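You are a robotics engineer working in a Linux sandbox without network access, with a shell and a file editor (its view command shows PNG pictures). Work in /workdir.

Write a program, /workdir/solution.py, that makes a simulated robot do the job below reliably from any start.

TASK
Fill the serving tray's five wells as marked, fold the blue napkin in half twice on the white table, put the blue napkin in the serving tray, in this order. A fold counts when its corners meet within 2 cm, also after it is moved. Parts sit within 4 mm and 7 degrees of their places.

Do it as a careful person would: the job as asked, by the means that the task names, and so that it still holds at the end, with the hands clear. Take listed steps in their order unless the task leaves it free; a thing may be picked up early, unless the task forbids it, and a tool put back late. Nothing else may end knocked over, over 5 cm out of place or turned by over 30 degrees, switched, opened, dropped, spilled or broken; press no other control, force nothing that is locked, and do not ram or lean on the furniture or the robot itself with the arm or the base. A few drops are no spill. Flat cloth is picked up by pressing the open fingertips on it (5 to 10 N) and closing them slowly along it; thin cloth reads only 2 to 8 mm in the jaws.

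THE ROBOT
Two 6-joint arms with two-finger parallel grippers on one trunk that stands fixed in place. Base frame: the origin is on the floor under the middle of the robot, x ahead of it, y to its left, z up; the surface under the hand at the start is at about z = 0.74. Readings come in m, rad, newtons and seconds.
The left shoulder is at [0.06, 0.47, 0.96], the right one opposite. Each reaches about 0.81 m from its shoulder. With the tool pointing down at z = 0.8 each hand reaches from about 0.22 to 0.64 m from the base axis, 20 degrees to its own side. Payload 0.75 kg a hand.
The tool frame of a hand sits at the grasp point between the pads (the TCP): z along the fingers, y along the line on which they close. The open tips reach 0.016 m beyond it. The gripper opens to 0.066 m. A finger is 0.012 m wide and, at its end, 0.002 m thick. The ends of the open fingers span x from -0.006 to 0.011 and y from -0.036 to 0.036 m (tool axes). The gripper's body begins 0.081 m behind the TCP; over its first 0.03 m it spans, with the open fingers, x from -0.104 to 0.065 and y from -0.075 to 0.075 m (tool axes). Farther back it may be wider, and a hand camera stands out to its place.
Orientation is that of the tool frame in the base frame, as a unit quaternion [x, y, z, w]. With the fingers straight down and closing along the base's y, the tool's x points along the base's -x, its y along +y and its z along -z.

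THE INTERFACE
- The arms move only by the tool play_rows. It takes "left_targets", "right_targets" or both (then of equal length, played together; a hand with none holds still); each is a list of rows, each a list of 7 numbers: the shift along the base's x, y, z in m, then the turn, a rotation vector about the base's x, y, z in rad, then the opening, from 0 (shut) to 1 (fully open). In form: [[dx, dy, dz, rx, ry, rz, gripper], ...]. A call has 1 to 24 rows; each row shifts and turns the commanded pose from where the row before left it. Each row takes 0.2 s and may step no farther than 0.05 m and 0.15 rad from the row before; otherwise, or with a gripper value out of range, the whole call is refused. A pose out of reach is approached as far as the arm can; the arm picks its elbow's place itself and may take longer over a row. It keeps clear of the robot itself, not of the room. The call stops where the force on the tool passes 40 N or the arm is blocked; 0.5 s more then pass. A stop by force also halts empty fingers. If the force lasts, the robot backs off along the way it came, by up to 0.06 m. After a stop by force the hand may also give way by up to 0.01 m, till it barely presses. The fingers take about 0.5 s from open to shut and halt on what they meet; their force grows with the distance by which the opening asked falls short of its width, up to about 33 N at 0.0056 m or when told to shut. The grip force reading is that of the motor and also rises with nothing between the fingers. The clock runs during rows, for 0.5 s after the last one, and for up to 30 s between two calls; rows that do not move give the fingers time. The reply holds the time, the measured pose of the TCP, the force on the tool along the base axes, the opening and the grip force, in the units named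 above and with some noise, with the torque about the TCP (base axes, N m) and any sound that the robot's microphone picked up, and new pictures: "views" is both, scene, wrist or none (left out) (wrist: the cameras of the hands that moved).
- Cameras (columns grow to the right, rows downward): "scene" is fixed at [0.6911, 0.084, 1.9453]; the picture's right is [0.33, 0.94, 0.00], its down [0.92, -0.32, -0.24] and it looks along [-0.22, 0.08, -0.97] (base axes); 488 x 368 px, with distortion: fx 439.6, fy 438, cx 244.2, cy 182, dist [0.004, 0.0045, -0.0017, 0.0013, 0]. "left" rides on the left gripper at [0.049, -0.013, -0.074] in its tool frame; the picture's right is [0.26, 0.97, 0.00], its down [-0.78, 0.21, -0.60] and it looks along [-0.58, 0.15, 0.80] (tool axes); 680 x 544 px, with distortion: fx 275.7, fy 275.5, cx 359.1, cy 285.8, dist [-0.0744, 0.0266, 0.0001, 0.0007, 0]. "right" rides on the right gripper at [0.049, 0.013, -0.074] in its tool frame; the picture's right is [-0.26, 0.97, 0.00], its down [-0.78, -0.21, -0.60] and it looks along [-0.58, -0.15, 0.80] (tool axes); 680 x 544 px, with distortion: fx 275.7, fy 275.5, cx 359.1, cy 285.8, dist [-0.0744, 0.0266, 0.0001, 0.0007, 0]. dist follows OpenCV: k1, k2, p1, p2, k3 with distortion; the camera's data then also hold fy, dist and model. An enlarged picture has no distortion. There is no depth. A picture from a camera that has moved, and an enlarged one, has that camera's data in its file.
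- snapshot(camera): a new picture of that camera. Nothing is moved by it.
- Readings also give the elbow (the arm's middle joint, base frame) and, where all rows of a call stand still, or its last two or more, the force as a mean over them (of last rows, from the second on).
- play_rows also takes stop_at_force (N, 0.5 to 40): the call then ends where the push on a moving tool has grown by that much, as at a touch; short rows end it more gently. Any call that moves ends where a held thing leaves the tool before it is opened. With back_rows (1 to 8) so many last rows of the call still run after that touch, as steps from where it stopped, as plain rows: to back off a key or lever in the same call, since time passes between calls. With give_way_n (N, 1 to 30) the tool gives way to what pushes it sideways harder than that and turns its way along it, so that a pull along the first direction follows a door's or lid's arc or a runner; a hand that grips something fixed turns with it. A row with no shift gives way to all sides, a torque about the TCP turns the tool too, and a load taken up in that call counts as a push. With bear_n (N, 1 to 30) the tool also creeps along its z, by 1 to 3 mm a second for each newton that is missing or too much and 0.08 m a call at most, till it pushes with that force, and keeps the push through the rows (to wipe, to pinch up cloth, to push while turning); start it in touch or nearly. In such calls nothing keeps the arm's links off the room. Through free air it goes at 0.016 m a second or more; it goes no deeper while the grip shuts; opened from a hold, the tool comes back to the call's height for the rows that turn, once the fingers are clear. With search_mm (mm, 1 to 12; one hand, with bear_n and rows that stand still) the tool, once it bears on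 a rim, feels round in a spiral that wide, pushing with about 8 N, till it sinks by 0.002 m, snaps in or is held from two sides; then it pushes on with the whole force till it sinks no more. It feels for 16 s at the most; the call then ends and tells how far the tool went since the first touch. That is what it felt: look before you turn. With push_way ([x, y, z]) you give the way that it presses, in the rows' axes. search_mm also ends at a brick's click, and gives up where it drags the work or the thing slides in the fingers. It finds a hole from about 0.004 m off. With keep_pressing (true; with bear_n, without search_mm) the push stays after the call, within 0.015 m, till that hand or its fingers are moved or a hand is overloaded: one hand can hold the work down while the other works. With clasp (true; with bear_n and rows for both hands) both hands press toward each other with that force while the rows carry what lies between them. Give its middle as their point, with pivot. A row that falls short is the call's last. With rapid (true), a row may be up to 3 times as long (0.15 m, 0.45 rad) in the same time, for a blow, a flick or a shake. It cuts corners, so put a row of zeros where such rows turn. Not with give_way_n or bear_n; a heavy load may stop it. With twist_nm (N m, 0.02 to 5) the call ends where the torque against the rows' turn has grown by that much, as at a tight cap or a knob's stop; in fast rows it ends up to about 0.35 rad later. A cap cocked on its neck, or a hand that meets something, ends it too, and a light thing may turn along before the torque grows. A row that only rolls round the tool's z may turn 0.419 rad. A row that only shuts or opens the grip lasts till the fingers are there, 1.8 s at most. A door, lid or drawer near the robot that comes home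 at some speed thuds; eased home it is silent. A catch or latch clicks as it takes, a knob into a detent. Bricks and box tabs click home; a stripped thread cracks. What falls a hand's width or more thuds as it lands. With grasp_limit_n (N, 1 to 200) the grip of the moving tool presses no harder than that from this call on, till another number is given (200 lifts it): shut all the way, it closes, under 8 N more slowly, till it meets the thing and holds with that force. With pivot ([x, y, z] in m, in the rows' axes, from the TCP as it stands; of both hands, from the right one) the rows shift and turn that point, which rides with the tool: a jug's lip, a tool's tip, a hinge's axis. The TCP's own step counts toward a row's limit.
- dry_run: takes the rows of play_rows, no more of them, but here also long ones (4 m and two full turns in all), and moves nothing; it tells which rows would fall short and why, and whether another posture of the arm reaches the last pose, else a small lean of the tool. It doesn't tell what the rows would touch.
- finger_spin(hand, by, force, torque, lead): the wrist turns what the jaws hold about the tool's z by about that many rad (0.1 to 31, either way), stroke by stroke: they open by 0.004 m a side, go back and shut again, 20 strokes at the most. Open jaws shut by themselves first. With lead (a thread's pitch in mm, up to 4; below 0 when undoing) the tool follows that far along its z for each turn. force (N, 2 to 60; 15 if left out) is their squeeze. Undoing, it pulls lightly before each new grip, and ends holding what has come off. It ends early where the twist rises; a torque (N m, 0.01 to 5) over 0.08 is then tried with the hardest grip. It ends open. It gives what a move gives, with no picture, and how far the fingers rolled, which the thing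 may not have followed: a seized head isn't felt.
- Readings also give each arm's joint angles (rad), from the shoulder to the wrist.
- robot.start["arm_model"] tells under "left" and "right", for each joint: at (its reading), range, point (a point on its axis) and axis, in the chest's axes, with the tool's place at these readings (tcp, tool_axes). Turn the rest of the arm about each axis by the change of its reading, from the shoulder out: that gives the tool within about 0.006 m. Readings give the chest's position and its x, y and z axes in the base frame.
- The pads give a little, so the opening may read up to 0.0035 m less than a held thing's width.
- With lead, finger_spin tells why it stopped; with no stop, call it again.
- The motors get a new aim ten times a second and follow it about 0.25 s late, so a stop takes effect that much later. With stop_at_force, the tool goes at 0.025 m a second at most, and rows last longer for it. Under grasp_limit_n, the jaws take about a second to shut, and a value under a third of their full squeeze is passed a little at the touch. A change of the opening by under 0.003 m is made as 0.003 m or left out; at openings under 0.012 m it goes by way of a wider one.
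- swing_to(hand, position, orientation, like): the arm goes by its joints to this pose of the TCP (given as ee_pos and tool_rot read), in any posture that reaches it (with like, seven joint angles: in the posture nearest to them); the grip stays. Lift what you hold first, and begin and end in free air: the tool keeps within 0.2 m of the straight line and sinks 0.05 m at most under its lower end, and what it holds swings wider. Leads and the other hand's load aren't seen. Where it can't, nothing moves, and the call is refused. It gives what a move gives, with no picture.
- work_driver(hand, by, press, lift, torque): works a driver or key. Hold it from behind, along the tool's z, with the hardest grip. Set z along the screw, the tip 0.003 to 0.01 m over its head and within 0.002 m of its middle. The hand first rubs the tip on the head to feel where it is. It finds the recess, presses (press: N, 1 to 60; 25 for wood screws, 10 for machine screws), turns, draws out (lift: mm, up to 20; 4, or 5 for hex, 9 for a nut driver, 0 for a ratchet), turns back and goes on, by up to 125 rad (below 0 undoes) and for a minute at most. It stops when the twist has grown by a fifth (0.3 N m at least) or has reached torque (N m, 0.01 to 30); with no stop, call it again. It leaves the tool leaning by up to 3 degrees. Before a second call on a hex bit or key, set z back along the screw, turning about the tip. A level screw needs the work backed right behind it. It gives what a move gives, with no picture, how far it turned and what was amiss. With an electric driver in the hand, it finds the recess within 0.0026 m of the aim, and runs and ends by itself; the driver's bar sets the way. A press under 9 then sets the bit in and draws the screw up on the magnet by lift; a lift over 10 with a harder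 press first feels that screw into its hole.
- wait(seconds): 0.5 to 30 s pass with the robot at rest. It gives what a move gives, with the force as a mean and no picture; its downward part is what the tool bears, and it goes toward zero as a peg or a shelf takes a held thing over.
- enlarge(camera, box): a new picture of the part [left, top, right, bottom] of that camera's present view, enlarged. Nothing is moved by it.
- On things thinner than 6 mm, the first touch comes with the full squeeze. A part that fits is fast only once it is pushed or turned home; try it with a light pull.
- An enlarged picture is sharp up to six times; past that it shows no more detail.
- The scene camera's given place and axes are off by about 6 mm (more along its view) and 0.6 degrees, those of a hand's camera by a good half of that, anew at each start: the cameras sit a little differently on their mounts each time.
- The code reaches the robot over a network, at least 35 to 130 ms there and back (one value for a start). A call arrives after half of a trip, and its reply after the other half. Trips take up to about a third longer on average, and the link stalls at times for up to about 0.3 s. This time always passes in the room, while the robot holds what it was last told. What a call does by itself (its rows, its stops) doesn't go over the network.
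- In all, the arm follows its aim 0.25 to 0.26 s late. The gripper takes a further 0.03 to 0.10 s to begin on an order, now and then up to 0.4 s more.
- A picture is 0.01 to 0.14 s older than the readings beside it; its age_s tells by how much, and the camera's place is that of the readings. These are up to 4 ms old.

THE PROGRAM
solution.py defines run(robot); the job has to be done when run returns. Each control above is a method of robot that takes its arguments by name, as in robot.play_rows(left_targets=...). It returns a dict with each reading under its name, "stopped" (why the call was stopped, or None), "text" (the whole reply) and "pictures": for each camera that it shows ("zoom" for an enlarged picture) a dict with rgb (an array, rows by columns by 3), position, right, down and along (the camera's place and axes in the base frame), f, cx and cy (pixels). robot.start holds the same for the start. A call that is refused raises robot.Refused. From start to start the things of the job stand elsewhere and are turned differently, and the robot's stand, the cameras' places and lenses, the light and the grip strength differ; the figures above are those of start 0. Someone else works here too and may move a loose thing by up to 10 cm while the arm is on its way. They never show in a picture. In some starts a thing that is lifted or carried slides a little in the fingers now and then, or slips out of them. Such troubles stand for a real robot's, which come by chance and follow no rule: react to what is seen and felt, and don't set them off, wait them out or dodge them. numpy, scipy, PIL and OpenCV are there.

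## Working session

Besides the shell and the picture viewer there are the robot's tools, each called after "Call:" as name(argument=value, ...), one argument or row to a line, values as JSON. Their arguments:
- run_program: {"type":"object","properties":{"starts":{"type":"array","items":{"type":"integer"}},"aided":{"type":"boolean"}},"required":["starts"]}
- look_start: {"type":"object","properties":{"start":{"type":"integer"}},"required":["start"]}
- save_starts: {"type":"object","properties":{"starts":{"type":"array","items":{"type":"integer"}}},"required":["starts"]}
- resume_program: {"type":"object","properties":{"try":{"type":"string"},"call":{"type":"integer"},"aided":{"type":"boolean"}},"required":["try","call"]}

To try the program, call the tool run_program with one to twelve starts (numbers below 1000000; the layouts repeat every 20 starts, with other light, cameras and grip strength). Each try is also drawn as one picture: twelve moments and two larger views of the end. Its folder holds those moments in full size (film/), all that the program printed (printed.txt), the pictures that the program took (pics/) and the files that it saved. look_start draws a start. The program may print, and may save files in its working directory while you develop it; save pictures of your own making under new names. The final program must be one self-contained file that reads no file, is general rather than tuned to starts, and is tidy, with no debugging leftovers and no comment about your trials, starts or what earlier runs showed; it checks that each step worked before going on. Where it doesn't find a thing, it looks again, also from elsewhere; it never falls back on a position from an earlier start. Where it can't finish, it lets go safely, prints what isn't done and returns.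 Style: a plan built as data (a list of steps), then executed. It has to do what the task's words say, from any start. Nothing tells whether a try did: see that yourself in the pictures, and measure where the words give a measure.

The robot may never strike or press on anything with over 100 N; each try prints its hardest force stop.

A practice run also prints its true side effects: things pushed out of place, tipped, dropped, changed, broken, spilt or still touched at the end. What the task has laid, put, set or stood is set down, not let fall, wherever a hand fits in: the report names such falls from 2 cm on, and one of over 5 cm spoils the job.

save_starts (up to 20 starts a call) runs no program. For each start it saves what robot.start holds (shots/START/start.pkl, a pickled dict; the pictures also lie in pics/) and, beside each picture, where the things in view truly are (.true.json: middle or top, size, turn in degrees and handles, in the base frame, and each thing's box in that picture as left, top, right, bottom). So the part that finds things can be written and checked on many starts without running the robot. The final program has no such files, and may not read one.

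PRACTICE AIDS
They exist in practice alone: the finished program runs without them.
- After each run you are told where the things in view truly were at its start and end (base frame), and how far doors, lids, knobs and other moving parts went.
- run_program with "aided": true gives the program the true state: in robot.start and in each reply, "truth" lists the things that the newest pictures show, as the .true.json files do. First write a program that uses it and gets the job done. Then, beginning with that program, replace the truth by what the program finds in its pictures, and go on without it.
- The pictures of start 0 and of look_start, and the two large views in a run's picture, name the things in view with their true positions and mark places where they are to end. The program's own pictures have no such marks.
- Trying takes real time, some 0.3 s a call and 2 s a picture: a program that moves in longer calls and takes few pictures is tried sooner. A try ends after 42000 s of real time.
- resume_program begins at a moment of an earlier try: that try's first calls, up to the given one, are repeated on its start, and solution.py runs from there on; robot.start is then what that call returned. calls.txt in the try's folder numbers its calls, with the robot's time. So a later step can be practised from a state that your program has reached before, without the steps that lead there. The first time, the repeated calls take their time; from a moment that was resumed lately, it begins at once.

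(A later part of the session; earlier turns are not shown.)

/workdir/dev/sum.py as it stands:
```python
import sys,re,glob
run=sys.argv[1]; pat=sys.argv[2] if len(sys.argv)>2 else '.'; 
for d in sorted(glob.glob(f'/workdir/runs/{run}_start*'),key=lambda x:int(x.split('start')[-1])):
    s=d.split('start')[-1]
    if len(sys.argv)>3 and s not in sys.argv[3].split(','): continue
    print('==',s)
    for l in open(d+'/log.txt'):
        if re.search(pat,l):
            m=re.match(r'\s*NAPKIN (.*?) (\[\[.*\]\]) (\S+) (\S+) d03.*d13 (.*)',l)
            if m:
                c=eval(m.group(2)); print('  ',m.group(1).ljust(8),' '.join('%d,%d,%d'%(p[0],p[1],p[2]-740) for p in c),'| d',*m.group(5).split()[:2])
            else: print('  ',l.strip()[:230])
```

Call:
run_program(
  starts=[0,1,2,3,4,5,8,9,10,11,15,18],
  aided=true,
)

```text
start 0: the program crashed; ended at 64 s after 30 calls; force stops 0; side effects: tt napkin is still touched; picture: runs/021_start0/film.png
truly, at the start (base frame, m): serving tray middle [0.568, 0.34, 0.756], turned 86.0 degrees; juice glass middle [0.585, 0.424, 0.786], turned 86.0 degrees; green dip pot middle [0.676, 0.372, 0.769], turned 86.0 degrees; yellow butter pot middle [0.668, 0.272, 0.767], turned 86.0 degrees; white salt shaker middle [0.571, 0.245, 0.773], turned 86.0 degrees; black pepper shaker middle [0.578, 0.329, 0.773], turned 86.0 degrees; blue napkin middle [0.445, -0.02, 0.74], its own corners [[0.261, 0.169, 0.741], [0.259, -0.194, 0.741], [0.62, -0.203, 0.741], [0.622, 0.161, 0.741]], 100% lying open; white table top [0.52, 0.13, 0.74], turned -90.0 degrees; serving tray top [0.61, 0.337, 0.746], turned 86.0 degrees
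truly, at the end (base frame, m): serving tray middle [0.568, 0.34, 0.756], turned 86.0 degrees; juice glass middle [0.585, 0.424, 0.786], turned 86.0 degrees; green dip pot middle [0.676, 0.372, 0.769], turned 86.0 degrees; yellow butter pot middle [0.668, 0.272, 0.767], turned 86.0 degrees; white salt shaker middle [0.571, 0.245, 0.773], turned 86.0 degrees; black pepper shaker middle [0.578, 0.329, 0.773], turned 86.0 degrees; blue napkin middle [0.451, -0.088, 0.755], its own corners [[0.532, 0.099, 0.741], [0.528, -0.245, 0.816], [0.527, -0.252, 0.826], [0.535, 0.088, 0.742]], 48% lying open; white table top [0.52, 0.13, 0.74], turned -90.0 degrees; serving tray top [0.61, 0.337, 0.746], turned 86.0 degrees; white dripper middle [0.355, -0.453, 0.76], turned 0.0 degrees; red screw cap middle [0.28, -0.428, 0.757], turned 0.0 degrees; white dripper middle [0.355, -0.501, 0.76], turned 0.0 degrees; sauce caddy middle [0.475, -0.535, 0.758], turned -90.0 degrees; dripper stand middle [0.355, -0.525, 0.748], turned -90.0 degrees; white dripper middle [0.355, -0.549, 0.76], turned 0.0 degrees; blue screw cap middle [0.28, -0.558, 0.757], turned 0.0 degrees
Traceback (most recent call last):
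  File "solution.py", line 830, in run
    try: trial(robot)
         ~~~~~^^^^^^^
  File "solution.py", line 993, in trial
    c = fold2(body, v)
  File "solution.py", line 948, in fold2
    body.swing(R, at(-0.02, 0.1, 20), 1)
    ~~~~~~~~~~^^^^^^^^^^^^^^^^^^^^^^^^^^
  File "solution.py", line 547, in swing
    reply = self.robot.swing_to(hand=arm.name, position=reading[:3, 3].tolist(),
  File "solution.py", line 759, in call
    r = getattr(s._r, name)(**k); CALLS[0] += 1; s._see(r)
Refused: it found no way there; nothing moved

start 1: the program crashed; ended at 67 s after 31 calls; force stops 0; side effects: tt napkin is still touched; picture: runs/021_start1/film.png
truly, at the start (base frame, m): serving tray middle [0.503, 0.396, 0.756], turned -98.0 degrees; juice glass middle [0.481, 0.313, 0.786], turned -98.0 degrees; green dip pot middle [0.393, 0.371, 0.769], turned -98.0 degrees; yellow butter pot middle [0.407, 0.47, 0.767], turned -98.0 degrees; white salt shaker middle [0.506, 0.492, 0.773], turned -98.0 degrees; black pepper shaker middle [0.494, 0.407, 0.773], turned -98.0 degrees; blue napkin middle [0.485, -0.081, 0.74], its own corners [[0.329, 0.131, 0.741], [0.28, -0.227, 0.741], [0.633, -0.286, 0.741], [0.685, 0.074, 0.741]], 100% lying open; white table top [0.52, 0.13, 0.74], turned -90.0 degrees; serving tray top [0.462, 0.402, 0.746], turned -98.0 degrees
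truly, at the end (base frame, m): serving tray middle [0.503, 0.396, 0.756], turned -98.0 degrees; juice glass middle [0.481, 0.313, 0.786], turned -98.0 degrees; green dip pot middle [0.393, 0.371, 0.769], turned -98.0 degrees; yellow butter pot middle [0.407, 0.47, 0.767], turned -98.0 degrees; white salt shaker middle [0.506, 0.492, 0.773], turned -98.0 degrees; black pepper shaker middle [0.494, 0.407, 0.773], turned -98.0 degrees; blue napkin middle [0.443, -0.092, 0.756], its own corners [[0.525, 0.094, 0.741], [0.477, -0.254, 0.771], [0.503, -0.267, 0.797], [0.526, 0.084, 0.742]], 48% lying open; white table top [0.52, 0.13, 0.74], turned -90.0 degrees; serving tray top [0.462, 0.402, 0.746], turned -98.0 degrees; white dripper middle [0.355, -0.453, 0.76], turned 0.0 degrees; white dripper middle [0.355, -0.501, 0.76], turned 0.0 degrees; sauce caddy middle [0.475, -0.535, 0.758], turned -90.0 degrees; dripper stand middle [0.355, -0.525, 0.748], turned -90.0 degrees; white dripper middle [0.355, -0.549, 0.76], turned 0.0 degrees; white dripper middle [0.355, -0.597, 0.76], turned 0.0 degrees; sauce caddy leaflet middle [0.694, -0.585, 0.873], turned -90.0 degrees
Traceback (most recent call last):
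  File "solution.py", line 830, in run
    try: trial(robot)
         ~~~~~^^^^^^^
  File "solution.py", line 993, in trial
    c = fold2(body, v)
  File "solution.py", line 948, in fold2
    body.swing(R, at(-0.02, 0.1, 20), 1)
    ~~~~~~~~~~^^^^^^^^^^^^^^^^^^^^^^^^^^
  File "solution.py", line 547, in swing
    reply = self.robot.swing_to(hand=arm.name, position=reading[:3, 3].tolist(),
  File "solution.py", line 759, in call
    r = getattr(s._r, name)(**k); CALLS[0] += 1; s._see(r)
Refused: it found no way there; nothing moved

start 2: the program crashed; ended at 66 s after 31 calls; force stops 1, the hardest at 41 N; side effects: tt napkin is still touched; picture: runs/021_start2/film.png
truly, at the start (base frame, m): serving tray middle [0.565, 0.343, 0.756], turned -88.0 degrees; juice glass middle [0.557, 0.258, 0.786], turned -88.0 degrees; green dip pot middle [0.461, 0.3, 0.769], turned -88.0 degrees; yellow butter pot middle [0.458, 0.4, 0.767], turned -88.0 degrees; white salt shaker middle [0.552, 0.438, 0.773], turned -88.0 degrees; black pepper shaker middle [0.554, 0.353, 0.773], turned -88.0 degrees; blue napkin middle [0.442, -0.074, 0.74], its own corners [[0.27, 0.125, 0.741], [0.247, -0.237, 0.741], [0.606, -0.266, 0.741], [0.628, 0.096, 0.741]], 100% lying open; white table top [0.52, 0.13, 0.74], turned -90.0 degrees; serving tray top [0.523, 0.342, 0.746], turned -88.0 degrees
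truly, at the end (base frame, m): serving tray middle [0.565, 0.343, 0.756], turned -88.0 degrees; juice glass middle [0.557, 0.258, 0.786], turned -88.0 degrees; green dip pot middle [0.461, 0.3, 0.769], turned -88.0 degrees; yellow butter pot middle [0.458, 0.4, 0.767], turned -88.0 degrees; white salt shaker middle [0.552, 0.438, 0.773], turned -88.0 degrees; black pepper shaker middle [0.554, 0.353, 0.773], turned -88.0 degrees; blue napkin middle [0.449, -0.093, 0.756], its own corners [[0.531, 0.092, 0.741], [0.481, -0.258, 0.77], [0.492, -0.267, 0.782], [0.534, 0.083, 0.742]], 47% lying open; white table top [0.52, 0.13, 0.74], turned -90.0 degrees; serving tray top [0.523, 0.342, 0.746], turned -88.0 degrees; white dripper middle [0.355, -0.453, 0.76], turned 0.0 degrees; red screw cap middle [0.28, -0.428, 0.757], turned 0.0 degrees; white dripper middle [0.355, -0.501, 0.76], turned 0.0 degrees; sauce caddy middle [0.475, -0.535, 0.758], turned -90.0 degrees; dripper stand middle [0.355, -0.525, 0.748], turned -90.0 degrees; yellow screw cap middle [0.28, -0.493, 0.757], turned 0.0 degrees; white dripper middle [0.355, -0.549, 0.76], turned 0.0 degrees
Traceback (most recent call last):
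  File "solution.py", line 830, in run
    try: trial(robot)
         ~~~~~^^^^^^^
  File "solution.py", line 993, in trial
    c = fold2(body, v)
  File "solution.py", line 948, in fold2
    body.swing(R, at(-0.02, 0.1, 20), 1)
    ~~~~~~~~~~^^^^^^^^^^^^^^^^^^^^^^^^^^
  File "solution.py", line 547, in swing
    reply = self.robot.swing_to(hand=arm.name, position=reading[:3, 3].tolist(),
  File "solution.py", line 759, in call
    r = getattr(s._r, name)(**k); CALLS[0] += 1; s._see(r)
Refused: it found no way there; nothing moved

start 3: the program crashed; ended at 62 s after 30 calls; force stops 2, the hardest at 48 N; side effects: tt napkin is still touched; picture: runs/021_start3/film.png
truly, at the start (base frame, m): serving tray middle [0.558, 0.372, 0.756], turned -77.0 degrees; juice glass middle [0.567, 0.287, 0.786], turned -77.0 degrees; green dip pot middle [0.464, 0.31, 0.769], turned -77.0 degrees; yellow butter pot middle [0.442, 0.408, 0.767], turned -77.0 degrees; white salt shaker middle [0.527, 0.463, 0.773], turned -77.0 degrees; black pepper shaker middle [0.546, 0.38, 0.773], turned -77.0 degrees; blue napkin middle [0.495, -0.02, 0.74], its own corners [[0.311, 0.169, 0.741], [0.309, -0.194, 0.741], [0.67, -0.203, 0.741], [0.672, 0.161, 0.741]], 100% lying open; white table top [0.57, 0.13, 0.74], turned -90.0 degrees; serving tray top [0.517, 0.363, 0.746], turned -77.0 degrees
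truly, at the end (base frame, m): serving tray middle [0.558, 0.372, 0.756], turned -77.0 degrees; juice glass middle [0.567, 0.287, 0.786], turned -77.0 degrees; green dip pot middle [0.464, 0.31, 0.769], turned -77.0 degrees; yellow butter pot middle [0.442, 0.408, 0.767], turned -77.0 degrees; white salt shaker middle [0.527, 0.463, 0.773], turned -77.0 degrees; black pepper shaker middle [0.546, 0.38, 0.773], turned -77.0 degrees; blue napkin middle [0.436, -0.093, 0.757], its own corners [[0.521, 0.091, 0.741], [0.437, -0.243, 0.743], [0.461, -0.263, 0.76], [0.526, 0.081, 0.742]], 47% lying open; white table top [0.57, 0.13, 0.74], turned -90.0 degrees; serving tray top [0.517, 0.363, 0.746], turned -77.0 degrees; red screw cap middle [0.33, -0.428, 0.757], turned 0.0 degrees; white dripper middle [0.405, -0.453, 0.76], turned 0.0 degrees; white dripper middle [0.405, -0.501, 0.76], turned 0.0 degrees; yellow screw cap middle [0.33, -0.493, 0.757], turned 0.0 degrees; dripper stand middle [0.405, -0.525, 0.748], turned -90.0 degrees; white dripper middle [0.405, -0.549, 0.76], turned 0.0 degrees; sauce caddy middle [0.525, -0.535, 0.758], turned -90.0 degrees
Traceback (most recent call last):
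  File "solution.py", line 830, in run
    try: trial(robot)
         ~~~~~^^^^^^^
  File "solution.py", line 993, in trial
    c = fold2(body, v)
  File "solution.py", line 948, in fold2
    body.swing(R, at(-0.02, 0.1, 20), 1)
    ~~~~~~~~~~^^^^^^^^^^^^^^^^^^^^^^^^^^
  File "solution.py", line 547, in swing
    reply = self.robot.swing_to(hand=arm.name, position=reading[:3, 3].tolist(),
  File "solution.py", line 759, in call
    r = getattr(s._r, name)(**k); CALLS[0] += 1; s._see(r)
Refused: it found no way there; nothing moved

start 4: the program crashed; ended at 59 s after 29 calls; force stops 0; side effects: tt napkin is still touched; picture: runs/021_start4/film.png
truly, at the start (base frame, m): serving tray middle [0.465, 0.354, 0.756], turned -94.0 degrees; juice glass middle [0.45, 0.27, 0.786], turned -94.0 degrees; green dip pot middle [0.358, 0.321, 0.769], turned -94.0 degrees; yellow butter pot middle [0.364, 0.421, 0.767], turned -94.0 degrees; white salt shaker middle [0.461, 0.45, 0.773], turned -94.0 degrees; black pepper shaker middle [0.456, 0.365, 0.773], turned -94.0 degrees; blue napkin middle [0.477, -0.009, 0.74], its own corners [[0.269, 0.152, 0.741], [0.318, -0.206, 0.741], [0.675, -0.165, 0.741], [0.626, 0.194, 0.741]], 100% lying open; white table top [0.57, 0.13, 0.74], turned -90.0 degrees; serving tray top [0.424, 0.357, 0.746], turned -94.0 degrees
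truly, at the end (base frame, m): serving tray middle [0.465, 0.354, 0.756], turned -94.0 degrees; juice glass middle [0.45, 0.27, 0.786], turned -94.0 degrees; green dip pot middle [0.358, 0.321, 0.769], turned -94.0 degrees; yellow butter pot middle [0.364, 0.421, 0.767], turned -94.0 degrees; white salt shaker middle [0.461, 0.45, 0.773], turned -94.0 degrees; black pepper shaker middle [0.456, 0.365, 0.773], turned -94.0 degrees; blue napkin middle [0.472, -0.094, 0.756], its own corners [[0.502, 0.106, 0.741], [0.582, -0.248, 0.742], [0.589, -0.254, 0.746], [0.504, 0.098, 0.742]], 48% lying open; white table top [0.57, 0.13, 0.74], turned -90.0 degrees; serving tray top [0.424, 0.357, 0.746], turned -94.0 degrees; white dripper middle [0.405, -0.453, 0.76], turned 0.0 degrees; red screw cap middle [0.33, -0.428, 0.757], turned 0.0 degrees; white dripper middle [0.405, -0.501, 0.76], turned 0.0 degrees; yellow screw cap middle [0.33, -0.493, 0.757], turned 0.0 degrees; dripper stand middle [0.405, -0.525, 0.748], turned -90.0 degrees; sauce caddy middle [0.525, -0.535, 0.758], turned -90.0 degrees; white dripper middle [0.405, -0.549, 0.76], turned 0.0 degrees
Traceback (most recent call last):
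  File "solution.py", line 830, in run
    try: trial(robot)
         ~~~~~^^^^^^^
  File "solution.py", line 993, in trial
    c = fold2(body, v)
  File "solution.py", line 948, in fold2
    body.swing(R, at(-0.02, 0.1, 20), 1)
    ~~~~~~~~~~^^^^^^^^^^^^^^^^^^^^^^^^^^
  File "solution.py", line 547, in swing
    reply = self.robot.swing_to(hand=arm.name, position=reading[:3, 3].tolist(),
  File "solution.py", line 759, in call
    r = getattr(s._r, name)(**k); CALLS[0] += 1; s._see(r)
Refused: it found no way there; nothing moved

start 5: the program crashed; ended at 66 s after 31 calls; force stops 0; side effects: tt napkin is still touched; picture: runs/021_start5/film.png
truly, at the start (base frame, m): serving tray middle [0.476, 0.392, 0.756], turned 81.0 degrees; juice glass middle [0.499, 0.475, 0.786], turned 81.0 degrees; green dip pot middle [0.586, 0.416, 0.769], turned 81.0 degrees; yellow butter pot middle [0.57, 0.317, 0.767], turned 81.0 degrees; white salt shaker middle [0.471, 0.297, 0.773], turned 81.0 degrees; black pepper shaker middle [0.484, 0.381, 0.773], turned 81.0 degrees; blue napkin middle [0.479, -0.053, 0.74], its own corners [[0.296, 0.136, 0.741], [0.293, -0.227, 0.741], [0.653, -0.236, 0.741], [0.656, 0.127, 0.741]], 100% lying open; white table top [0.57, 0.13, 0.74], turned -90.0 degrees; serving tray top [0.517, 0.386, 0.746], turned 81.0 degrees
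truly, at the end (base frame, m): serving tray middle [0.476, 0.392, 0.756], turned 81.0 degrees; juice glass middle [0.499, 0.475, 0.786], turned 81.0 degrees; green dip pot middle [0.586, 0.416, 0.769], turned 81.0 degrees; yellow butter pot middle [0.57, 0.317, 0.767], turned 81.0 degrees; white salt shaker middle [0.471, 0.297, 0.773], turned 81.0 degrees; black pepper shaker middle [0.484, 0.381, 0.773], turned 81.0 degrees; blue napkin middle [0.462, -0.083, 0.757], its own corners [[0.516, 0.111, 0.741], [0.512, -0.245, 0.756], [0.513, -0.251, 0.758], [0.522, 0.1, 0.742]], 45% lying open; white table top [0.57, 0.13, 0.74], turned -90.0 degrees; serving tray top [0.517, 0.386, 0.746], turned 81.0 degrees; white dripper middle [0.405, -0.453, 0.76], turned 0.0 degrees; red screw cap middle [0.33, -0.428, 0.757], turned 0.0 degrees; white dripper middle [0.405, -0.501, 0.76], turned 0.0 degrees; yellow screw cap middle [0.33, -0.493, 0.757], turned 0.0 degrees; dripper stand middle [0.405, -0.525, 0.748], turned -90.0 degrees; sauce caddy middle [0.525, -0.535, 0.758], turned -90.0 degrees; white dripper middle [0.405, -0.549, 0.76], turned 0.0 degrees
Traceback (most recent call last):
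  File "solution.py", line 830, in run
    try: trial(robot)
         ~~~~~^^^^^^^
  File "solution.py", line 993, in trial
    c = fold2(body, v)
  File "solution.py", line 948, in fold2
    body.swing(R, at(-0.02, 0.1, 20), 1)
    ~~~~~~~~~~^^^^^^^^^^^^^^^^^^^^^^^^^^
  File "solution.py", line 547, in swing
    reply = self.robot.swing_to(hand=arm.name, position=reading[:3, 3].tolist(),
  File "solution.py", line 759, in call
    r = getattr(s._r, name)(**k); CALLS[0] += 1; s._see(r)
Refused: it found no way there; nothing moved

start 8: the program crashed; ended at 65 s after 31 calls; force stops 0; side effects: tt napkin is still touched; picture: runs/021_start8/film.png
truly, at the start (base frame, m): serving tray middle [0.453, 0.354, 0.756], turned -94.0 degrees; juice glass middle [0.437, 0.27, 0.786], turned -94.0 degrees; green dip pot middle [0.346, 0.321, 0.769], turned -94.0 degrees; yellow butter pot middle [0.352, 0.421, 0.767], turned -94.0 degrees; white salt shaker middle [0.449, 0.45, 0.773], turned -94.0 degrees; black pepper shaker middle [0.444, 0.365, 0.773], turned -94.0 degrees; blue napkin middle [0.424, -0.084, 0.74], its own corners [[0.265, 0.126, 0.741], [0.219, -0.234, 0.741], [0.575, -0.287, 0.741], [0.621, 0.074, 0.741]], 100% lying open; white table top [0.52, 0.08, 0.74], turned -90.0 degrees; serving tray top [0.412, 0.357, 0.746], turned -94.0 degrees
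truly, at the end (base frame, m): serving tray middle [0.453, 0.354, 0.756], turned -94.0 degrees; juice glass middle [0.437, 0.27, 0.786], turned -94.0 degrees; green dip pot middle [0.346, 0.321, 0.769], turned -94.0 degrees; yellow butter pot middle [0.352, 0.421, 0.767], turned -94.0 degrees; white salt shaker middle [0.449, 0.45, 0.773], turned -94.0 degrees; black pepper shaker middle [0.444, 0.365, 0.773], turned -94.0 degrees; blue napkin middle [0.479, -0.086, 0.754], its own corners [[0.492, 0.117, 0.741], [0.602, -0.229, 0.741], [0.602, -0.235, 0.741], [0.494, 0.109, 0.742]], 48% lying open; white table top [0.52, 0.08, 0.74], turned -90.0 degrees; serving tray top [0.412, 0.357, 0.746], turned -94.0 degrees; white dripper middle [0.355, -0.503, 0.76], turned 0.0 degrees; red screw cap middle [0.28, -0.478, 0.757], turned 0.0 degrees; white dripper middle [0.355, -0.551, 0.76], turned 0.0 degrees; sauce caddy middle [0.475, -0.585, 0.758], turned -90.0 degrees; dripper stand middle [0.355, -0.575, 0.748], turned -90.0 degrees; yellow screw cap middle [0.28, -0.543, 0.757], turned 0.0 degrees; white dripper middle [0.355, -0.599, 0.76], turned 0.0 degrees
Traceback (most recent call last):
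  File "solution.py", line 830, in run
    try: trial(robot)
         ~~~~~^^^^^^^
  File "solution.py", line 993, in trial
    c = fold2(body, v)
  File "solution.py", line 948, in fold2
    body.swing(R, at(-0.02, 0.1, 20), 1)
    ~~~~~~~~~~^^^^^^^^^^^^^^^^^^^^^^^^^^
  File "solution.py", line 547, in swing
    reply = self.robot.swing_to(hand=arm.name, position=reading[:3, 3].tolist(),
  File "solution.py", line 759, in call
    r = getattr(s._r, name)(**k); CALLS[0] += 1; s._see(r)
Refused: it found no way there; nothing moved

start 9: the program crashed; ended at 62 s after 30 calls; force stops 1, the hardest at 40 N; side effects: tt napkin is still touched; picture: runs/021_start9/film.png
truly, at the start (base frame, m): serving tray middle [0.446, 0.347, 0.756], turned -91.0 degrees; juice glass middle [0.434, 0.262, 0.786], turned -91.0 degrees; green dip pot middle [0.34, 0.309, 0.769], turned -91.0 degrees; yellow butter pot middle [0.342, 0.409, 0.767], turned -91.0 degrees; white salt shaker middle [0.438, 0.442, 0.773], turned -91.0 degrees; black pepper shaker middle [0.436, 0.357, 0.773], turned -91.0 degrees; blue napkin middle [0.462, -0.107, 0.74], its own corners [[0.293, 0.095, 0.741], [0.264, -0.267, 0.741], [0.623, -0.302, 0.741], [0.651, 0.06, 0.741]], 100% lying open; white table top [0.52, 0.08, 0.74], turned -90.0 degrees; serving tray top [0.405, 0.348, 0.746], turned -91.0 degrees
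truly, at the end (base frame, m): serving tray middle [0.446, 0.347, 0.756], turned -91.0 degrees; juice glass middle [0.434, 0.262, 0.786], turned -91.0 degrees; green dip pot middle [0.34, 0.309, 0.769], turned -91.0 degrees; yellow butter pot middle [0.342, 0.409, 0.767], turned -91.0 degrees; white salt shaker middle [0.438, 0.442, 0.773], turned -91.0 degrees; black pepper shaker middle [0.436, 0.357, 0.773], turned -91.0 degrees; blue napkin middle [0.44, -0.101, 0.759], its own corners [[0.5, 0.089, 0.741], [0.519, -0.274, 0.743], [0.537, -0.277, 0.761], [0.505, 0.083, 0.742]], 47% lying open; white table top [0.52, 0.08, 0.74], turned -90.0 degrees; serving tray top [0.405, 0.348, 0.746], turned -91.0 degrees; white dripper middle [0.355, -0.503, 0.76], turned 0.0 degrees; red screw cap middle [0.28, -0.478, 0.757], turned 0.0 degrees; white dripper middle [0.355, -0.551, 0.76], turned 0.0 degrees; dripper stand middle [0.355, -0.575, 0.748], turned -90.0 degrees; sauce caddy middle [0.475, -0.585, 0.758], turned -90.0 degrees; white dripper middle [0.355, -0.599, 0.76], turned 0.0 degrees; white dripper middle [0.355, -0.647, 0.76], turned 0.0 degrees
Traceback (most recent call last):
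  File "solution.py", line 830, in run
    try: trial(robot)
         ~~~~~^^^^^^^
  File "solution.py", line 993, in trial
    c = fold2(body, v)
  File "solution.py", line 948, in fold2
    body.swing(R, at(-0.02, 0.1, 20), 1)
    ~~~~~~~~~~^^^^^^^^^^^^^^^^^^^^^^^^^^
  File "solution.py", line 547, in swing
    reply = self.robot.swing_to(hand=arm.name, position=reading[:3, 3].tolist(),
  File "solution.py", line 759, in call
    r = getattr(s._r, name)(**k); CALLS[0] += 1; s._see(r)
Refused: it found no way there; nothing moved

start 10: the program crashed; ended at 66 s after 30 calls; force stops 0; side effects: tt napkin is still touched; picture: runs/021_start10/film.png
truly, at the start (base frame, m): serving tray middle [0.608, 0.373, 0.756], turned -12.0 degrees; juice glass middle [0.69, 0.347, 0.786], turned -12.0 degrees; green dip pot middle [0.627, 0.263, 0.769], turned -12.0 degrees; yellow butter pot middle [0.529, 0.283, 0.767], turned -12.0 degrees; white salt shaker middle [0.513, 0.383, 0.773], turned -12.0 degrees; black pepper shaker middle [0.597, 0.366, 0.773], turned -12.0 degrees; blue napkin middle [0.506, -0.069, 0.74], its own corners [[0.336, 0.132, 0.741], [0.309, -0.229, 0.741], [0.667, -0.263, 0.741], [0.695, 0.099, 0.741]], 100% lying open; white table top [0.57, 0.13, 0.74], turned -90.0 degrees; serving tray top [0.6, 0.333, 0.746], turned -12.0 degrees
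truly, at the end (base frame, m): serving tray middle [0.608, 0.373, 0.756], turned -12.0 degrees; juice glass middle [0.69, 0.347, 0.786], turned -12.0 degrees; green dip pot middle [0.627, 0.263, 0.769], turned -12.0 degrees; yellow butter pot middle [0.529, 0.283, 0.767], turned -12.0 degrees; white salt shaker middle [0.513, 0.383, 0.773], turned -12.0 degrees; black pepper shaker middle [0.597, 0.366, 0.773], turned -12.0 degrees; blue napkin middle [0.465, -0.083, 0.754], its own corners [[0.491, 0.118, 0.741], [0.583, -0.234, 0.743], [0.589, -0.243, 0.753], [0.5, 0.108, 0.741]], 50% lying open; white table top [0.57, 0.13, 0.74], turned -90.0 degrees; serving tray top [0.6, 0.333, 0.746], turned -12.0 degrees; white dripper middle [0.405, -0.453, 0.76], turned 0.0 degrees; red screw cap middle [0.33, -0.428, 0.757], turned 0.0 degrees; white dripper middle [0.405, -0.501, 0.76], turned 0.0 degrees; yellow screw cap middle [0.33, -0.493, 0.757], turned 0.0 degrees; dripper stand middle [0.405, -0.525, 0.748], turned -90.0 degrees; sauce caddy middle [0.525, -0.535, 0.758], turned -90.0 degrees; white dripper middle [0.405, -0.549, 0.76], turned 0.0 degrees
Traceback (most recent call last):
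  File "solution.py", line 830, in run
    try: trial(robot)
         ~~~~~^^^^^^^
  File "solution.py", line 993, in trial
    c = fold2(body, v)
  File "solution.py", line 948, in fold2
    body.swing(R, at(-0.02, 0.1, 20), 1)
    ~~~~~~~~~~^^^^^^^^^^^^^^^^^^^^^^^^^^
  File "solution.py", line 547, in swing
    reply = self.robot.swing_to(hand=arm.name, position=reading[:3, 3].tolist(),
  File "solution.py", line 759, in call
    r = getattr(s._r, name)(**k); CALLS[0] += 1; s._see(r)
Refused: it found no way there; nothing moved

start 11: the program crashed; ended at 64 s after 30 calls; force stops 1, the hardest at 45 N; side effects: tt napkin is still touched; picture: runs/021_start11/film.png
truly, at the start (base frame, m): serving tray middle [0.527, 0.384, 0.756], turned 85.0 degrees; juice glass middle [0.544, 0.468, 0.786], turned 85.0 degrees; green dip pot middle [0.635, 0.415, 0.769], turned 85.0 degrees; yellow butter pot middle [0.627, 0.316, 0.767], turned 85.0 degrees; white salt shaker middle [0.529, 0.289, 0.773], turned 85.0 degrees; black pepper shaker middle [0.536, 0.373, 0.773], turned 85.0 degrees; blue napkin middle [0.467, -0.003, 0.74], its own corners [[0.259, 0.158, 0.741], [0.308, -0.202, 0.741], [0.665, -0.159, 0.741], [0.616, 0.201, 0.741]], 100% lying open; white table top [0.52, 0.18, 0.74], turned -90.0 degrees; serving tray top [0.569, 0.381, 0.746], turned 85.0 degrees
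truly, at the end (base frame, m): serving tray middle [0.527, 0.384, 0.756], turned 85.0 degrees; juice glass middle [0.544, 0.468, 0.786], turned 85.0 degrees; green dip pot middle [0.635, 0.415, 0.769], turned 85.0 degrees; yellow butter pot middle [0.627, 0.316, 0.767], turned 85.0 degrees; white salt shaker middle [0.529, 0.289, 0.773], turned 85.0 degrees; black pepper shaker middle [0.536, 0.373, 0.773], turned 85.0 degrees; blue napkin middle [0.442, -0.084, 0.757], its own corners [[0.524, 0.101, 0.741], [0.51, -0.248, 0.807], [0.513, -0.251, 0.821], [0.525, 0.091, 0.742]], 48% lying open; white table top [0.52, 0.18, 0.74], turned -90.0 degrees; serving tray top [0.569, 0.381, 0.746], turned 85.0 degrees; white dripper middle [0.355, -0.403, 0.76], turned 0.0 degrees; red screw cap middle [0.28, -0.378, 0.757], turned 0.0 degrees; white dripper middle [0.355, -0.451, 0.76], turned 0.0 degrees; sauce caddy middle [0.475, -0.485, 0.758], turned -90.0 degrees; dripper stand middle [0.355, -0.475, 0.748], turned -90.0 degrees; yellow screw cap middle [0.28, -0.443, 0.757], turned 0.0 degrees; white dripper middle [0.355, -0.499, 0.76], turned 0.0 degrees
Traceback (most recent call last):
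  File "solution.py", line 830, in run
    try: trial(robot)
         ~~~~~^^^^^^^
  File "solution.py", line 993, in trial
    c = fold2(body, v)
  File "solution.py", line 948, in fold2
    body.swing(R, at(-0.02, 0.1, 20), 1)
    ~~~~~~~~~~^^^^^^^^^^^^^^^^^^^^^^^^^^
  File "solution.py", line 547, in swing
    reply = self.robot.swing_to(hand=arm.name, position=reading[:3, 3].tolist(),
  File "solution.py", line 759, in call
    r = getattr(s._r, name)(**k); CALLS[0] += 1; s._see(r)
Refused: it found no way there; nothing moved

start 15: the program crashed; ended at 69 s after 31 calls; force stops 0; side effects: tt napkin is still touched; picture: runs/021_start15/film.png
truly, at the start (base frame, m): serving tray middle [0.538, 0.354, 0.756], turned 87.0 degrees; juice glass middle [0.553, 0.438, 0.786], turned 87.0 degrees; green dip pot middle [0.645, 0.388, 0.769], turned 87.0 degrees; yellow butter pot middle [0.639, 0.288, 0.767], turned 87.0 degrees; white salt shaker middle [0.543, 0.258, 0.773], turned 87.0 degrees; black pepper shaker middle [0.547, 0.343, 0.773], turned 87.0 degrees; blue napkin middle [0.495, -0.02, 0.74], its own corners [[0.311, 0.169, 0.741], [0.309, -0.194, 0.741], [0.67, -0.203, 0.741], [0.672, 0.161, 0.741]], 100% lying open; white table top [0.57, 0.13, 0.74], turned -90.0 degrees; serving tray top [0.579, 0.351, 0.746], turned 87.0 degrees
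truly, at the end (base frame, m): serving tray middle [0.538, 0.354, 0.756], turned 87.0 degrees; juice glass middle [0.553, 0.438, 0.786], turned 87.0 degrees; green dip pot middle [0.645, 0.388, 0.769], turned 87.0 degrees; yellow butter pot middle [0.639, 0.288, 0.767], turned 87.0 degrees; white salt shaker middle [0.543, 0.258, 0.773], turned 87.0 degrees; black pepper shaker middle [0.547, 0.343, 0.773], turned 87.0 degrees; blue napkin middle [0.445, -0.09, 0.754], its own corners [[0.525, 0.097, 0.741], [0.523, -0.253, 0.803], [0.523, -0.259, 0.81], [0.526, 0.088, 0.742]], 48% lying open; white table top [0.57, 0.13, 0.74], turned -90.0 degrees; serving tray top [0.579, 0.351, 0.746], turned 87.0 degrees; white dripper middle [0.405, -0.453, 0.76], turned 0.0 degrees; red screw cap middle [0.33, -0.428, 0.757], turned 0.0 degrees; white dripper middle [0.405, -0.501, 0.76], turned 0.0 degrees; yellow screw cap middle [0.33, -0.493, 0.757], turned 0.0 degrees; dripper stand middle [0.405, -0.525, 0.748], turned -90.0 degrees; sauce caddy middle [0.525, -0.535, 0.758], turned -90.0 degrees; white dripper middle [0.405, -0.549, 0.76], turned 0.0 degrees
Traceback (most recent call last):
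  File "solution.py", line 830, in run
    try: trial(robot)
         ~~~~~^^^^^^^
  File "solution.py", line 993, in trial
    c = fold2(body, v)
  File "solution.py", line 948, in fold2
    body.swing(R, at(-0.02, 0.1, 20), 1)
    ~~~~~~~~~~^^^^^^^^^^^^^^^^^^^^^^^^^^
  File "solution.py", line 547, in swing
    reply = self.robot.swing_to(hand=arm.name, position=reading[:3, 3].tolist(),
  File "solution.py", line 759, in call
    r = getattr(s._r, name)(**k); CALLS[0] += 1; s._see(r)
Refused: it found no way there; nothing moved

start 18: the program crashed; ended at 61 s after 30 calls; force stops 0; side effects: tt napkin is still touched; picture: runs/021_start18/film.png
truly, at the start (base frame, m): serving tray middle [0.462, 0.382, 0.756], turned -13.0 degrees; juice glass middle [0.543, 0.354, 0.786], turned -13.0 degrees; green dip pot middle [0.478, 0.271, 0.769], turned -13.0 degrees; yellow butter pot middle [0.381, 0.293, 0.767], turned -13.0 degrees; white salt shaker middle [0.367, 0.393, 0.773], turned -13.0 degrees; black pepper shaker middle [0.45, 0.374, 0.773], turned -13.0 degrees; blue napkin middle [0.491, -0.081, 0.74], its own corners [[0.293, 0.093, 0.741], [0.32, -0.269, 0.741], [0.679, -0.249, 0.741], [0.652, 0.113, 0.741]], 100% lying open; white table top [0.57, 0.13, 0.74], turned -90.0 degrees; serving tray top [0.453, 0.342, 0.746], turned -13.0 degrees
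truly, at the end (base frame, m): serving tray middle [0.462, 0.382, 0.756], turned -13.0 degrees; juice glass middle [0.543, 0.354, 0.786], turned -13.0 degrees; green dip pot middle [0.478, 0.271, 0.769], turned -13.0 degrees; yellow butter pot middle [0.381, 0.293, 0.767], turned -13.0 degrees; white salt shaker middle [0.367, 0.393, 0.773], turned -13.0 degrees; black pepper shaker middle [0.45, 0.374, 0.773], turned -13.0 degrees; blue napkin middle [0.438, -0.081, 0.756], its own corners [[0.515, 0.106, 0.741], [0.516, -0.238, 0.814], [0.516, -0.235, 0.838], [0.522, 0.094, 0.741]], 48% lying open; white table top [0.57, 0.13, 0.74], turned -90.0 degrees; serving tray top [0.453, 0.342, 0.746], turned -13.0 degrees; white dripper middle [0.405, -0.453, 0.76], turned 0.0 degrees; red screw cap middle [0.33, -0.428, 0.757], turned 0.0 degrees; white dripper middle [0.405, -0.501, 0.76], turned 0.0 degrees; yellow screw cap middle [0.33, -0.493, 0.757], turned 0.0 degrees; dripper stand middle [0.405, -0.525, 0.748], turned -90.0 degrees; sauce caddy middle [0.525, -0.535, 0.758], turned -90.0 degrees; white dripper middle [0.405, -0.549, 0.76], turned 0.0 degrees
Traceback (most recent call last):
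  File "solution.py", line 830, in run
    try: trial(robot)
         ~~~~~^^^^^^^
  File "solution.py", line 993, in trial
    c = fold2(body, v)
  File "solution.py", line 948, in fold2
    body.swing(R, at(-0.02, 0.1, 20), 1)
    ~~~~~~~~~~^^^^^^^^^^^^^^^^^^^^^^^^^^
  File "solution.py", line 547, in swing
    reply = self.robot.swing_to(hand=arm.name, position=reading[:3, 3].tolist(),
  File "solution.py", line 759, in call
    r = getattr(s._r, name)(**k); CALLS[0] += 1; s._see(r)
Refused: it found no way there; nothing moved
```

```bash
cd /workdir; python3 dev/sum.py 021 'VARIANT|^AT (down|in|turned|slid|shut)|HELD|nose|force|blocked' | sed -e "s/, 'hidden.*'from'/ 'from'/; s/, 'retry.*//; s/\[\[[^]]*\], \(\[[^]]*\], \[[^]]*\]\), \[[^]]*\]\]/\1/" | cut -c1-190
```

```text
== 0
   VARIANT {'lean': 57, 'opening': 0.055, 'force': 2, 'entry': 0.03, 'under': 0.026, 'step': 0.005, 'slide': 0.009, 'depth': 0.016 'from': 0.05, 'extra': 0.003, 'plough': 90, 'last': 0
   nose [ 341.  -221.1  741.6] side [ 375.6 -251.   740. ] width 183.05639546876338
   AT down tip off [-2.9 -3.8  4.5] corners [199, -15, 1], [198, -24, 1] top 0.755 w 54.7
   AT in tip off [-4.5  4.7  3.1] corners [178, -24, 1], [177, -33, 1] top 0.755 w 54.7
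   AT in tip off [ 2.4 -0.9  3.3] corners [153, -18, 1], [152, -27, 1] top 0.756 w 54.7
   AT turned tip off [-4.6  7.4  3.6] corners [146, -16, 1], [144, -25, 1] top 0.758 w 54.3
   AT slid tip off [-1.1 -2.8  4.1] corners [96, -10, 1], [94, -19, 1] top 0.755 w 54.3
   AT slid tip off [-1.2  0.8  4.3] corners [49, -14, 4], [47, -23, 9] top 0.756 w 54.7
   AT shut tip off [-1.4  2.1  5.7] corners [49, -16, 12], [47, -24, 19] top 0.766 w 1.9
   HELD [[-48, -19, -12], [-46, -16, -24]] w 1.9
== 1
   VARIANT {'lean': 50, 'opening': 0.055, 'force': 2, 'entry': 0.045, 'under': 0.026, 'step': 0.005, 'slide': 0.009, 'depth': 0.016 'from': 0.08, 'extra': 0.003, 'plough': 60, 'last': 0
   nose [ 345.5 -200.5  741.6] side [ 378.2 -246.   740. ] width 180.67299247307804
   AT down tip off [-2.9 -3.   4.6] corners [195, -30, 1], [195, -41, 1] top 0.755 w 54.6
   AT in tip off [-0.4  1.   5. ] corners [172, -34, 1], [171, -45, 1] top 0.755 w 54.6
   AT in tip off [-5.2  4.6  2.8] corners [156, -38, 1], [155, -49, 1] top 0.756 w 54.2
   AT turned tip off [-1.   7.8  2.5] corners [138, -14, 1], [137, -25, 1] top 0.766 w 54.2
   AT slid tip off [ 2.5 -5.8  5.2] corners [103, -4, 1], [103, -15, 1] top 0.757 w 54.6
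   AT slid tip off [-1.6  0.5  2.8] corners [77, -12, 1], [76, -23, 2] top 0.759 w 54.6
   AT shut tip off [-0.2  1.2  6.8] corners [75, -17, 8], [74, -27, 15] top 0.767 w 1.8
   HELD [[-32, -56, 10], [-54, -45, -16]] w 1.8
== 2
   VARIANT {'lean': 57, 'opening': 0.055, 'force': 4, 'entry': 0.022, 'under': 0.026, 'step': 0.005, 'slide': 0.009, 'depth': 0.016 'from': 0.065, 'extra': 0.003, 'plough': 60, 'last': -10
   nose [ 353.  -230.9  741.6] side [ 387.4 -253.   740. ] width 182.95258856886946
   AT down tip off [-2.2 -4.4  2.6] corners [197, -7, 1], [197, -16, 1] top 0.755 w 53.9
   AT in tip off [-2.7  2.9  4.7] corners [176, -15, 1], [176, -24, 1] top 0.755 w 54.6
   AT in tip off [-0.8 -1.4  3.2] corners [154, -9, 1], [155, -19, 1] top 0.758 w 54.6
   AT turned tip off [-3.8  6.   3.4] corners [143, -13, 1], [144, -23, 1] top 0.761 w 53.6
   AT slid tip off [0.1 2.  9.6] corners [100, -14, 1], [100, -24, 1] top 0.763 w 54.6
   [27] t=59.9 (637) | r [ 459.6 -227.3  776.7] F[1.4 0.3 0.1] T[-11.  10.   0.] w54.2 stops so far: 1, the hardest at 41 N stopped in row 6 (right hand): the force on the tool passed its li
   AT slid tip off [-15.2   1.7   3.6] corners [76, -15, 1], [76, -26, 2] top 0.759 w 54.2
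   AT shut tip off [-4.8  5.   5.3] corners [81, -21, 6], [81, -30, 10] top 0.766 w 1.8
   HELD [[-27, -60, 14], [-40, -60, -3]] w 1.8
== 3
   VARIANT {'lean': 50, 'opening': 0.055, 'force': 4, 'entry': 0.03, 'under': 0.026, 'step': 0.005, 'slide': 0.018, 'depth': 0.016 'from': 0.05, 'extra': 0.003, 'plough': 90, 'last': -10
   nose [ 338.  -214.4  741.6] side [ 371.6 -245.   740. ] width 181.75756294177694
   AT down tip off [-2.8 -4.4  1.9] corners [197, -15, 1], [196, -25, 1] top 0.754 w 54.7
   AT in tip off [-2.1  1.4  5.4] corners [174, -21, 1], [173, -31, 1] top 0.754 w 55.4
   AT in tip off [-8.9  2.2  1.4] corners [161, -21, 1], [161, -31, 1] top 0.754 w 54.7
   AT turned tip off [5.8 1.7 1.9] corners [134, -8, 1], [134, -18, 1] top 0.756 w 55.4
   [26] t=56.5 (545) | r [ 401.6 -218.1  774.7] F[ 7.8  2.6 -1.7] T[2. 1. 3.] w55.2 stops so far: 1, the hardest at 44 N stopped in row 4 (right hand): the force on the tool passed its limit
   AT slid tip off [-27.    0.2   1.8] corners [121, -11, 1], [120, -22, 1] top 0.757 w 55.2
   [27] t=58.0 (562) | r [ 417.9 -214.5  774.6] F[ 2.3  1.3 -0.3] T[ -3. -11.   8.] w55.2 stops so far: 2, the hardest at 48 N stopped in row 5 (right hand): the force on the tool passed its
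   AT slid tip off [-56.6   2.4   1.7] corners [105, -14, 1], [104, -24, 1] top 0.757 w 55.2
   AT shut tip off [-3.5  2.5  5.9] corners [106, -19, 3], [106, -29, 6] top 0.766 w 1.8
   HELD [[-21, -72, 45], [-43, -74, 21]] w 1.8
== 4
   VARIANT {'lean': 57, 'opening': 0.055, 'force': 2, 'entry': 0.045, 'under': 0.026, 'step': 0.01, 'slide': 0.018, 'depth': 0.024 'from': 0.08, 'extra': 0.003, 'plough': 90, 'last': 0
   nose [ 358.  -186.8  741.6] side [ 390.8 -232.   740. ] width 183.00592072829372
   AT down tip off [-0.8 -4.8  4.6] corners [191, -32, 1], [196, -40, 1] top 0.755 w 54.6
   AT in tip off [-4.   3.2  2.7] corners [172, -40, 1], [177, -48, 1] top 0.755 w 54.3
   AT in tip off [ 6.  -2.7  3.7] corners [144, -34, 1], [149, -41, 1] top 0.76 w 54.6
   AT turned tip off [-3.8  6.8  2.7] corners [145, -23, 1], [150, -30, 1] top 0.783 w 54.6
   AT slid tip off [-7.4  4.3  2.6] corners [142, -13, 1], [148, -20, 1] top 0.783 w 54.3
   AT slid tip off [0.4 2.1 2.5] corners [141, 4, 1], [148, -2, 1] top 0.779 w 53.8
   AT shut tip off [4.4 0.  3.2] corners [144, 1, 1], [151, -5, 1] top 0.777 w 2.0
   HELD [[-119, -76, 36], [-126, -78, 29]] w 1.7
== 5
   VARIANT {'lean': 50, 'opening': 0.055, 'force': 2, 'entry': 0.022, 'under': 0.026, 'step': 0.01, 'slide': 0.018, 'depth': 0.024 'from': 0.065, 'extra': 0.003, 'plough': 60, 'last': 0
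   nose [ 354.  -200.9  741.6] side [ 388.4 -223.   740. ] width 183.93815186612295
   AT down tip off [-3.1 -4.8  3.1] corners [198, -6, 1], [199, -16, 1] top 0.755 w 54.7
   AT in tip off [-8.   1.   0.8] corners [181, -12, 1], [182, -22, 1] top 0.755 w 54.0
   AT in tip off [5.3 2.5 7.3] corners [157, -10, 1], [158, -20, 1] top 0.76 w 54.7
   AT turned tip off [-3.3  2.8  1.9] corners [158, -9, 1], [159, -18, 1] top 0.757 w 54.7
   AT slid tip off [-6.9  1.5  1.7] corners [137, -4, 1], [138, -13, 1] top 0.766 w 54.0
   AT slid tip off [5.6 1.3 8.8] corners [84, -5, 1], [89, -14, 1] top 0.774 w 54.7
   AT shut tip off [1.  4.7 8. ] corners [81, -11, 3], [89, -21, 5] top 0.771 w 3.4
   HELD [[-30, -63, 27], [-35, -66, 18]] w 3.0
== 8
   VARIANT {'lean': 57, 'opening': 0.055, 'force': 4, 'entry': 0.03, 'under': 0.018, 'step': 0.01, 'slide': 0.009, 'depth': 0.024 'from': 0.05, 'extra': 0.003, 'plough': 60, 'last': -10
   nose [ 345.  -202.   741.6] side [ 379. -232.  740.] width 182.00000000000006
   AT down tip off [-1.5 -6.1  1.7] corners [192, -17, 1], [195, -25, 1] top 0.755 w 53.7
   AT in tip off [-2.1  2.4  3.1] corners [171, -25, 1], [174, -33, 1] top 0.755 w 54.8
   AT in tip off [-1.4  3.3  1.4] corners [158, -26, 1], [162, -33, 1] top 0.755 w 54.0
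   AT turned tip off [-7.4  9.   2.2] corners [147, -27, 1], [150, -34, 1] top 0.771 w 53.5
   AT slid tip off [ 3.2 -4.   2.6] corners [136, -2, 1], [140, -9, 1] top 0.768 w 54.0
   AT slid tip off [-0.6  3.1  2.8] corners [133, 15, 1], [138, 9, 1] top 0.771 w 53.7
   AT shut tip off [-4.   1.8 -0.3] corners [141, 18, 1], [147, 12, 1] top 0.778 w 4.3
   HELD [[-119, -63, 42], [-119, -68, 38]] w 1.9
== 9
   VARIANT {'lean': 50, 'opening': 0.055, 'force': 4, 'entry': 0.045, 'under': 0.018, 'step': 0.01, 'slide': 0.009, 'depth': 0.024 'from': 0.08, 'extra': 0.003, 'plough': 90, 'last': -10
   nose [ 340.7 -187.8  741.6] side [ 360.1 -234.   740. ] width 173.70091352404492
   AT down tip off [-1.2 -4.1  0.7] corners [179, -35, 1], [188, -41, 1] top 0.763 w 54.2
   AT in tip off [-2.8  1.7  2.6] corners [159, -41, 1], [167, -47, 1] top 0.764 w 55.5
   AT in tip off [-0.   1.1  0.7] corners [144, -40, 1], [152, -46, 1] top 0.766 w 55.2
   AT turned tip off [-2.5  3.5  1.4] corners [132, -22, 1], [140, -28, 1] top 0.783 w 55.5
   AT slid tip off [-2.9  0.3  3.6] corners [128, -15, 1], [137, -19, 1] top 0.786 w 55.5
   [27] t=58.4 (565) | r [ 423.6 -200.2  774.6] F[ 7.5  1.5 -1.2] T[ 0. -3.  4.] w54.9 stops so far: 1, the hardest at 40 N stopped in row 5 (right hand): the force on the tool passed its li
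   AT slid tip off [-14.4   1.9   1.7] corners [127, -9, 1], [137, -13, 1] top 0.784 w 54.9
   AT shut tip off [-3.5  1.6  6.8] corners [139, -15, 1], [151, -19, 1] top 0.782 w 1.9
   HELD [[-107, -93, 21], [-125, -82, 7]] w 1.9
== 10
   VARIANT {'lean': 57, 'opening': 0.055, 'force': 2, 'entry': 0.022, 'under': 0.018, 'step': 0.005, 'slide': 0.009, 'depth': 0.02 'from': 0.065, 'extra': 0.003, 'plough': 90, 'last': 0
   nose [ 329.  -238.1  741.6] side [ 364.6 -260.   740. ] width 184.07529766210004
   AT down tip off [-2.4 -4.3  5.4] corners [195, -6, 1], [198, -18, 1] top 0.755 w 54.7
   AT in tip off [-5.9  3.   2.4] corners [177, -13, 1], [180, -25, 1] top 0.755 w 54.1
   AT in tip off [ 2.8 -1.7  3.8] corners [156, -8, 1], [159, -20, 1] top 0.757 w 54.7
   AT turned tip off [-2.2  4.4  2.9] corners [140, -12, 1], [143, -26, 1] top 0.777 w 54.4
   AT slid tip off [-7.8  3.8  3.2] corners [138, 1, 1], [143, -11, 1] top 0.775 w 54.4
   AT slid tip off [1.  0.1 3.4] corners [136, 27, 1], [143, 16, 1] top 0.77 w 54.7
   AT shut tip off [ 1.3 -2.   4.8] corners [134, 17, 1], [135, 5, 1] top 0.77 w 2.0
   HELD [[-119, -62, 50], [-125, -62, 36]] w 2.0
== 11
   VARIANT {'lean': 50, 'opening': 0.055, 'force': 2, 'entry': 0.03, 'under': 0.018, 'step': 0.005, 'slide': 0.018, 'depth': 0.02 'from': 0.05, 'extra': 0.003, 'plough': 60, 'last': 0
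   nose [ 351.  -183.   741.6] side [ 385. -213.  740.] width 179.00000000000006
   AT down tip off [-1.9 -3.2  3.6] corners [195, -19, 1], [194, -27, 1] top 0.755 w 55.4
   AT in tip off [-4.8  4.  -0.2] corners [175, -26, 1], [174, -34, 1] top 0.755 w 55.2
   AT in tip off [ 5.1 -2.1  0.9] corners [153, -20, 1], [154, -28, 1] top 0.758 w 55.4
   AT turned tip off [-3.9  5.8 -0. ] corners [143, -20, 1], [142, -29, 1] top 0.768 w 55.2
   [25] t=55.7 (555) | r [ 419.6 -179.2  773. ] F[ 5.1  1.6 -0.4] T[-11.   4.  -4.] w55.2 stops so far: 1, the hardest at 45 N stopped in row 5 (right hand): the force on the tool passed its
   AT slid tip off [-22.1   3.8   0. ] corners [117, -22, 1], [116, -31, 1] top 0.769 w 55.2
   AT slid tip off [-6.5  2.4  2. ] corners [56, -21, 2], [55, -30, 5] top 0.764 w 55.4
   AT shut tip off [-1.5  4.3  6.4] corners [54, -26, 9], [53, -32, 17] top 0.769 w 2.0
   HELD [[-45, -33, -18], [-46, -26, -30]] w 2.0
== 15
   VARIANT {'lean': 57, 'opening': 0.055, 'force': 4, 'entry': 0.045, 'under': 0.018, 'step': 0.005, 'slide': 0.018, 'depth': 0.02 'from': 0.08, 'extra': 0.003, 'plough': 60, 'last': -10
   nose [ 363.  -193.1  741.6] side [ 396.6 -238.   740. ] width 181.01695970226518
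   AT down tip off [-2.7 -2.9  2.8] corners [196, -34, 1], [196, -42, 1] top 0.755 w 54.0
   AT in tip off [-2.4  3.3  3. ] corners [174, -40, 1], [174, -48, 1] top 0.755 w 54.7
   AT in tip off [-7.3  8.   2.7] corners [167, -45, 1], [167, -53, 1] top 0.755 w 54.3
   AT turned tip off [-1.4  7.3  2.4] corners [139, -21, 1], [139, -29, 1] top 0.765 w 54.0
   AT slid tip off [-6.4 -0.7  2.6] corners [113, -17, 1], [113, -25, 1] top 0.76 w 54.0
   AT slid tip off [ 6.9 -6.2  2.4] corners [69, -12, 1], [70, -20, 2] top 0.755 w 53.8
   AT shut tip off [-2.7  2.2  2.6] corners [68, -17, 5], [67, -25, 9] top 0.76 w 2.7
   HELD [[-63, -29, -11], [-63, -29, -21]] w 1.8
== 18
   VARIANT {'lean': 50, 'opening': 0.055, 'force': 4, 'entry': 0.022, 'under': 0.018, 'step': 0.005, 'slide': 0.018, 'depth': 0.02 'from': 0.065, 'extra': 0.003, 'plough': 90, 'last': -10
   nose [ 352.  -213.8  741.6] side [ 387.3 -235.   740. ] width 183.68289479368394
   AT down tip off [-1.3 -3.6  3.3] corners [202, 14, 1], [202, 2, 1] top 0.755 w 54.4
   AT in tip off [ 2.1 -1.1  3.9] corners [177, 11, 1], [176, 0, 1] top 0.755 w 54.7
   AT in tip off [ 2.5 -1.3  4.8] corners [164, 11, 1], [164, 0, 1] top 0.756 w 54.7
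   AT turned tip off [-1.8  4.5  4.2] corners [147, 6, 1], [145, -6, 1] top 0.759 w 54.7
   AT slid tip off [-9.3  8.   3.5] corners [115, -1, 1], [113, -12, 1] top 0.76 w 54.4
   AT slid tip off [-0.6  6.   3.6] corners [67, 1, 4], [65, -11, 9] top 0.76 w 54.4
   AT shut tip off [ 8.9 -1.5  7.4] corners [59, 2, 14], [55, -5, 25] top 0.771 w 1.8
   HELD [[-57, -8, 2], [-58, 12, -12]] w 1.8
```

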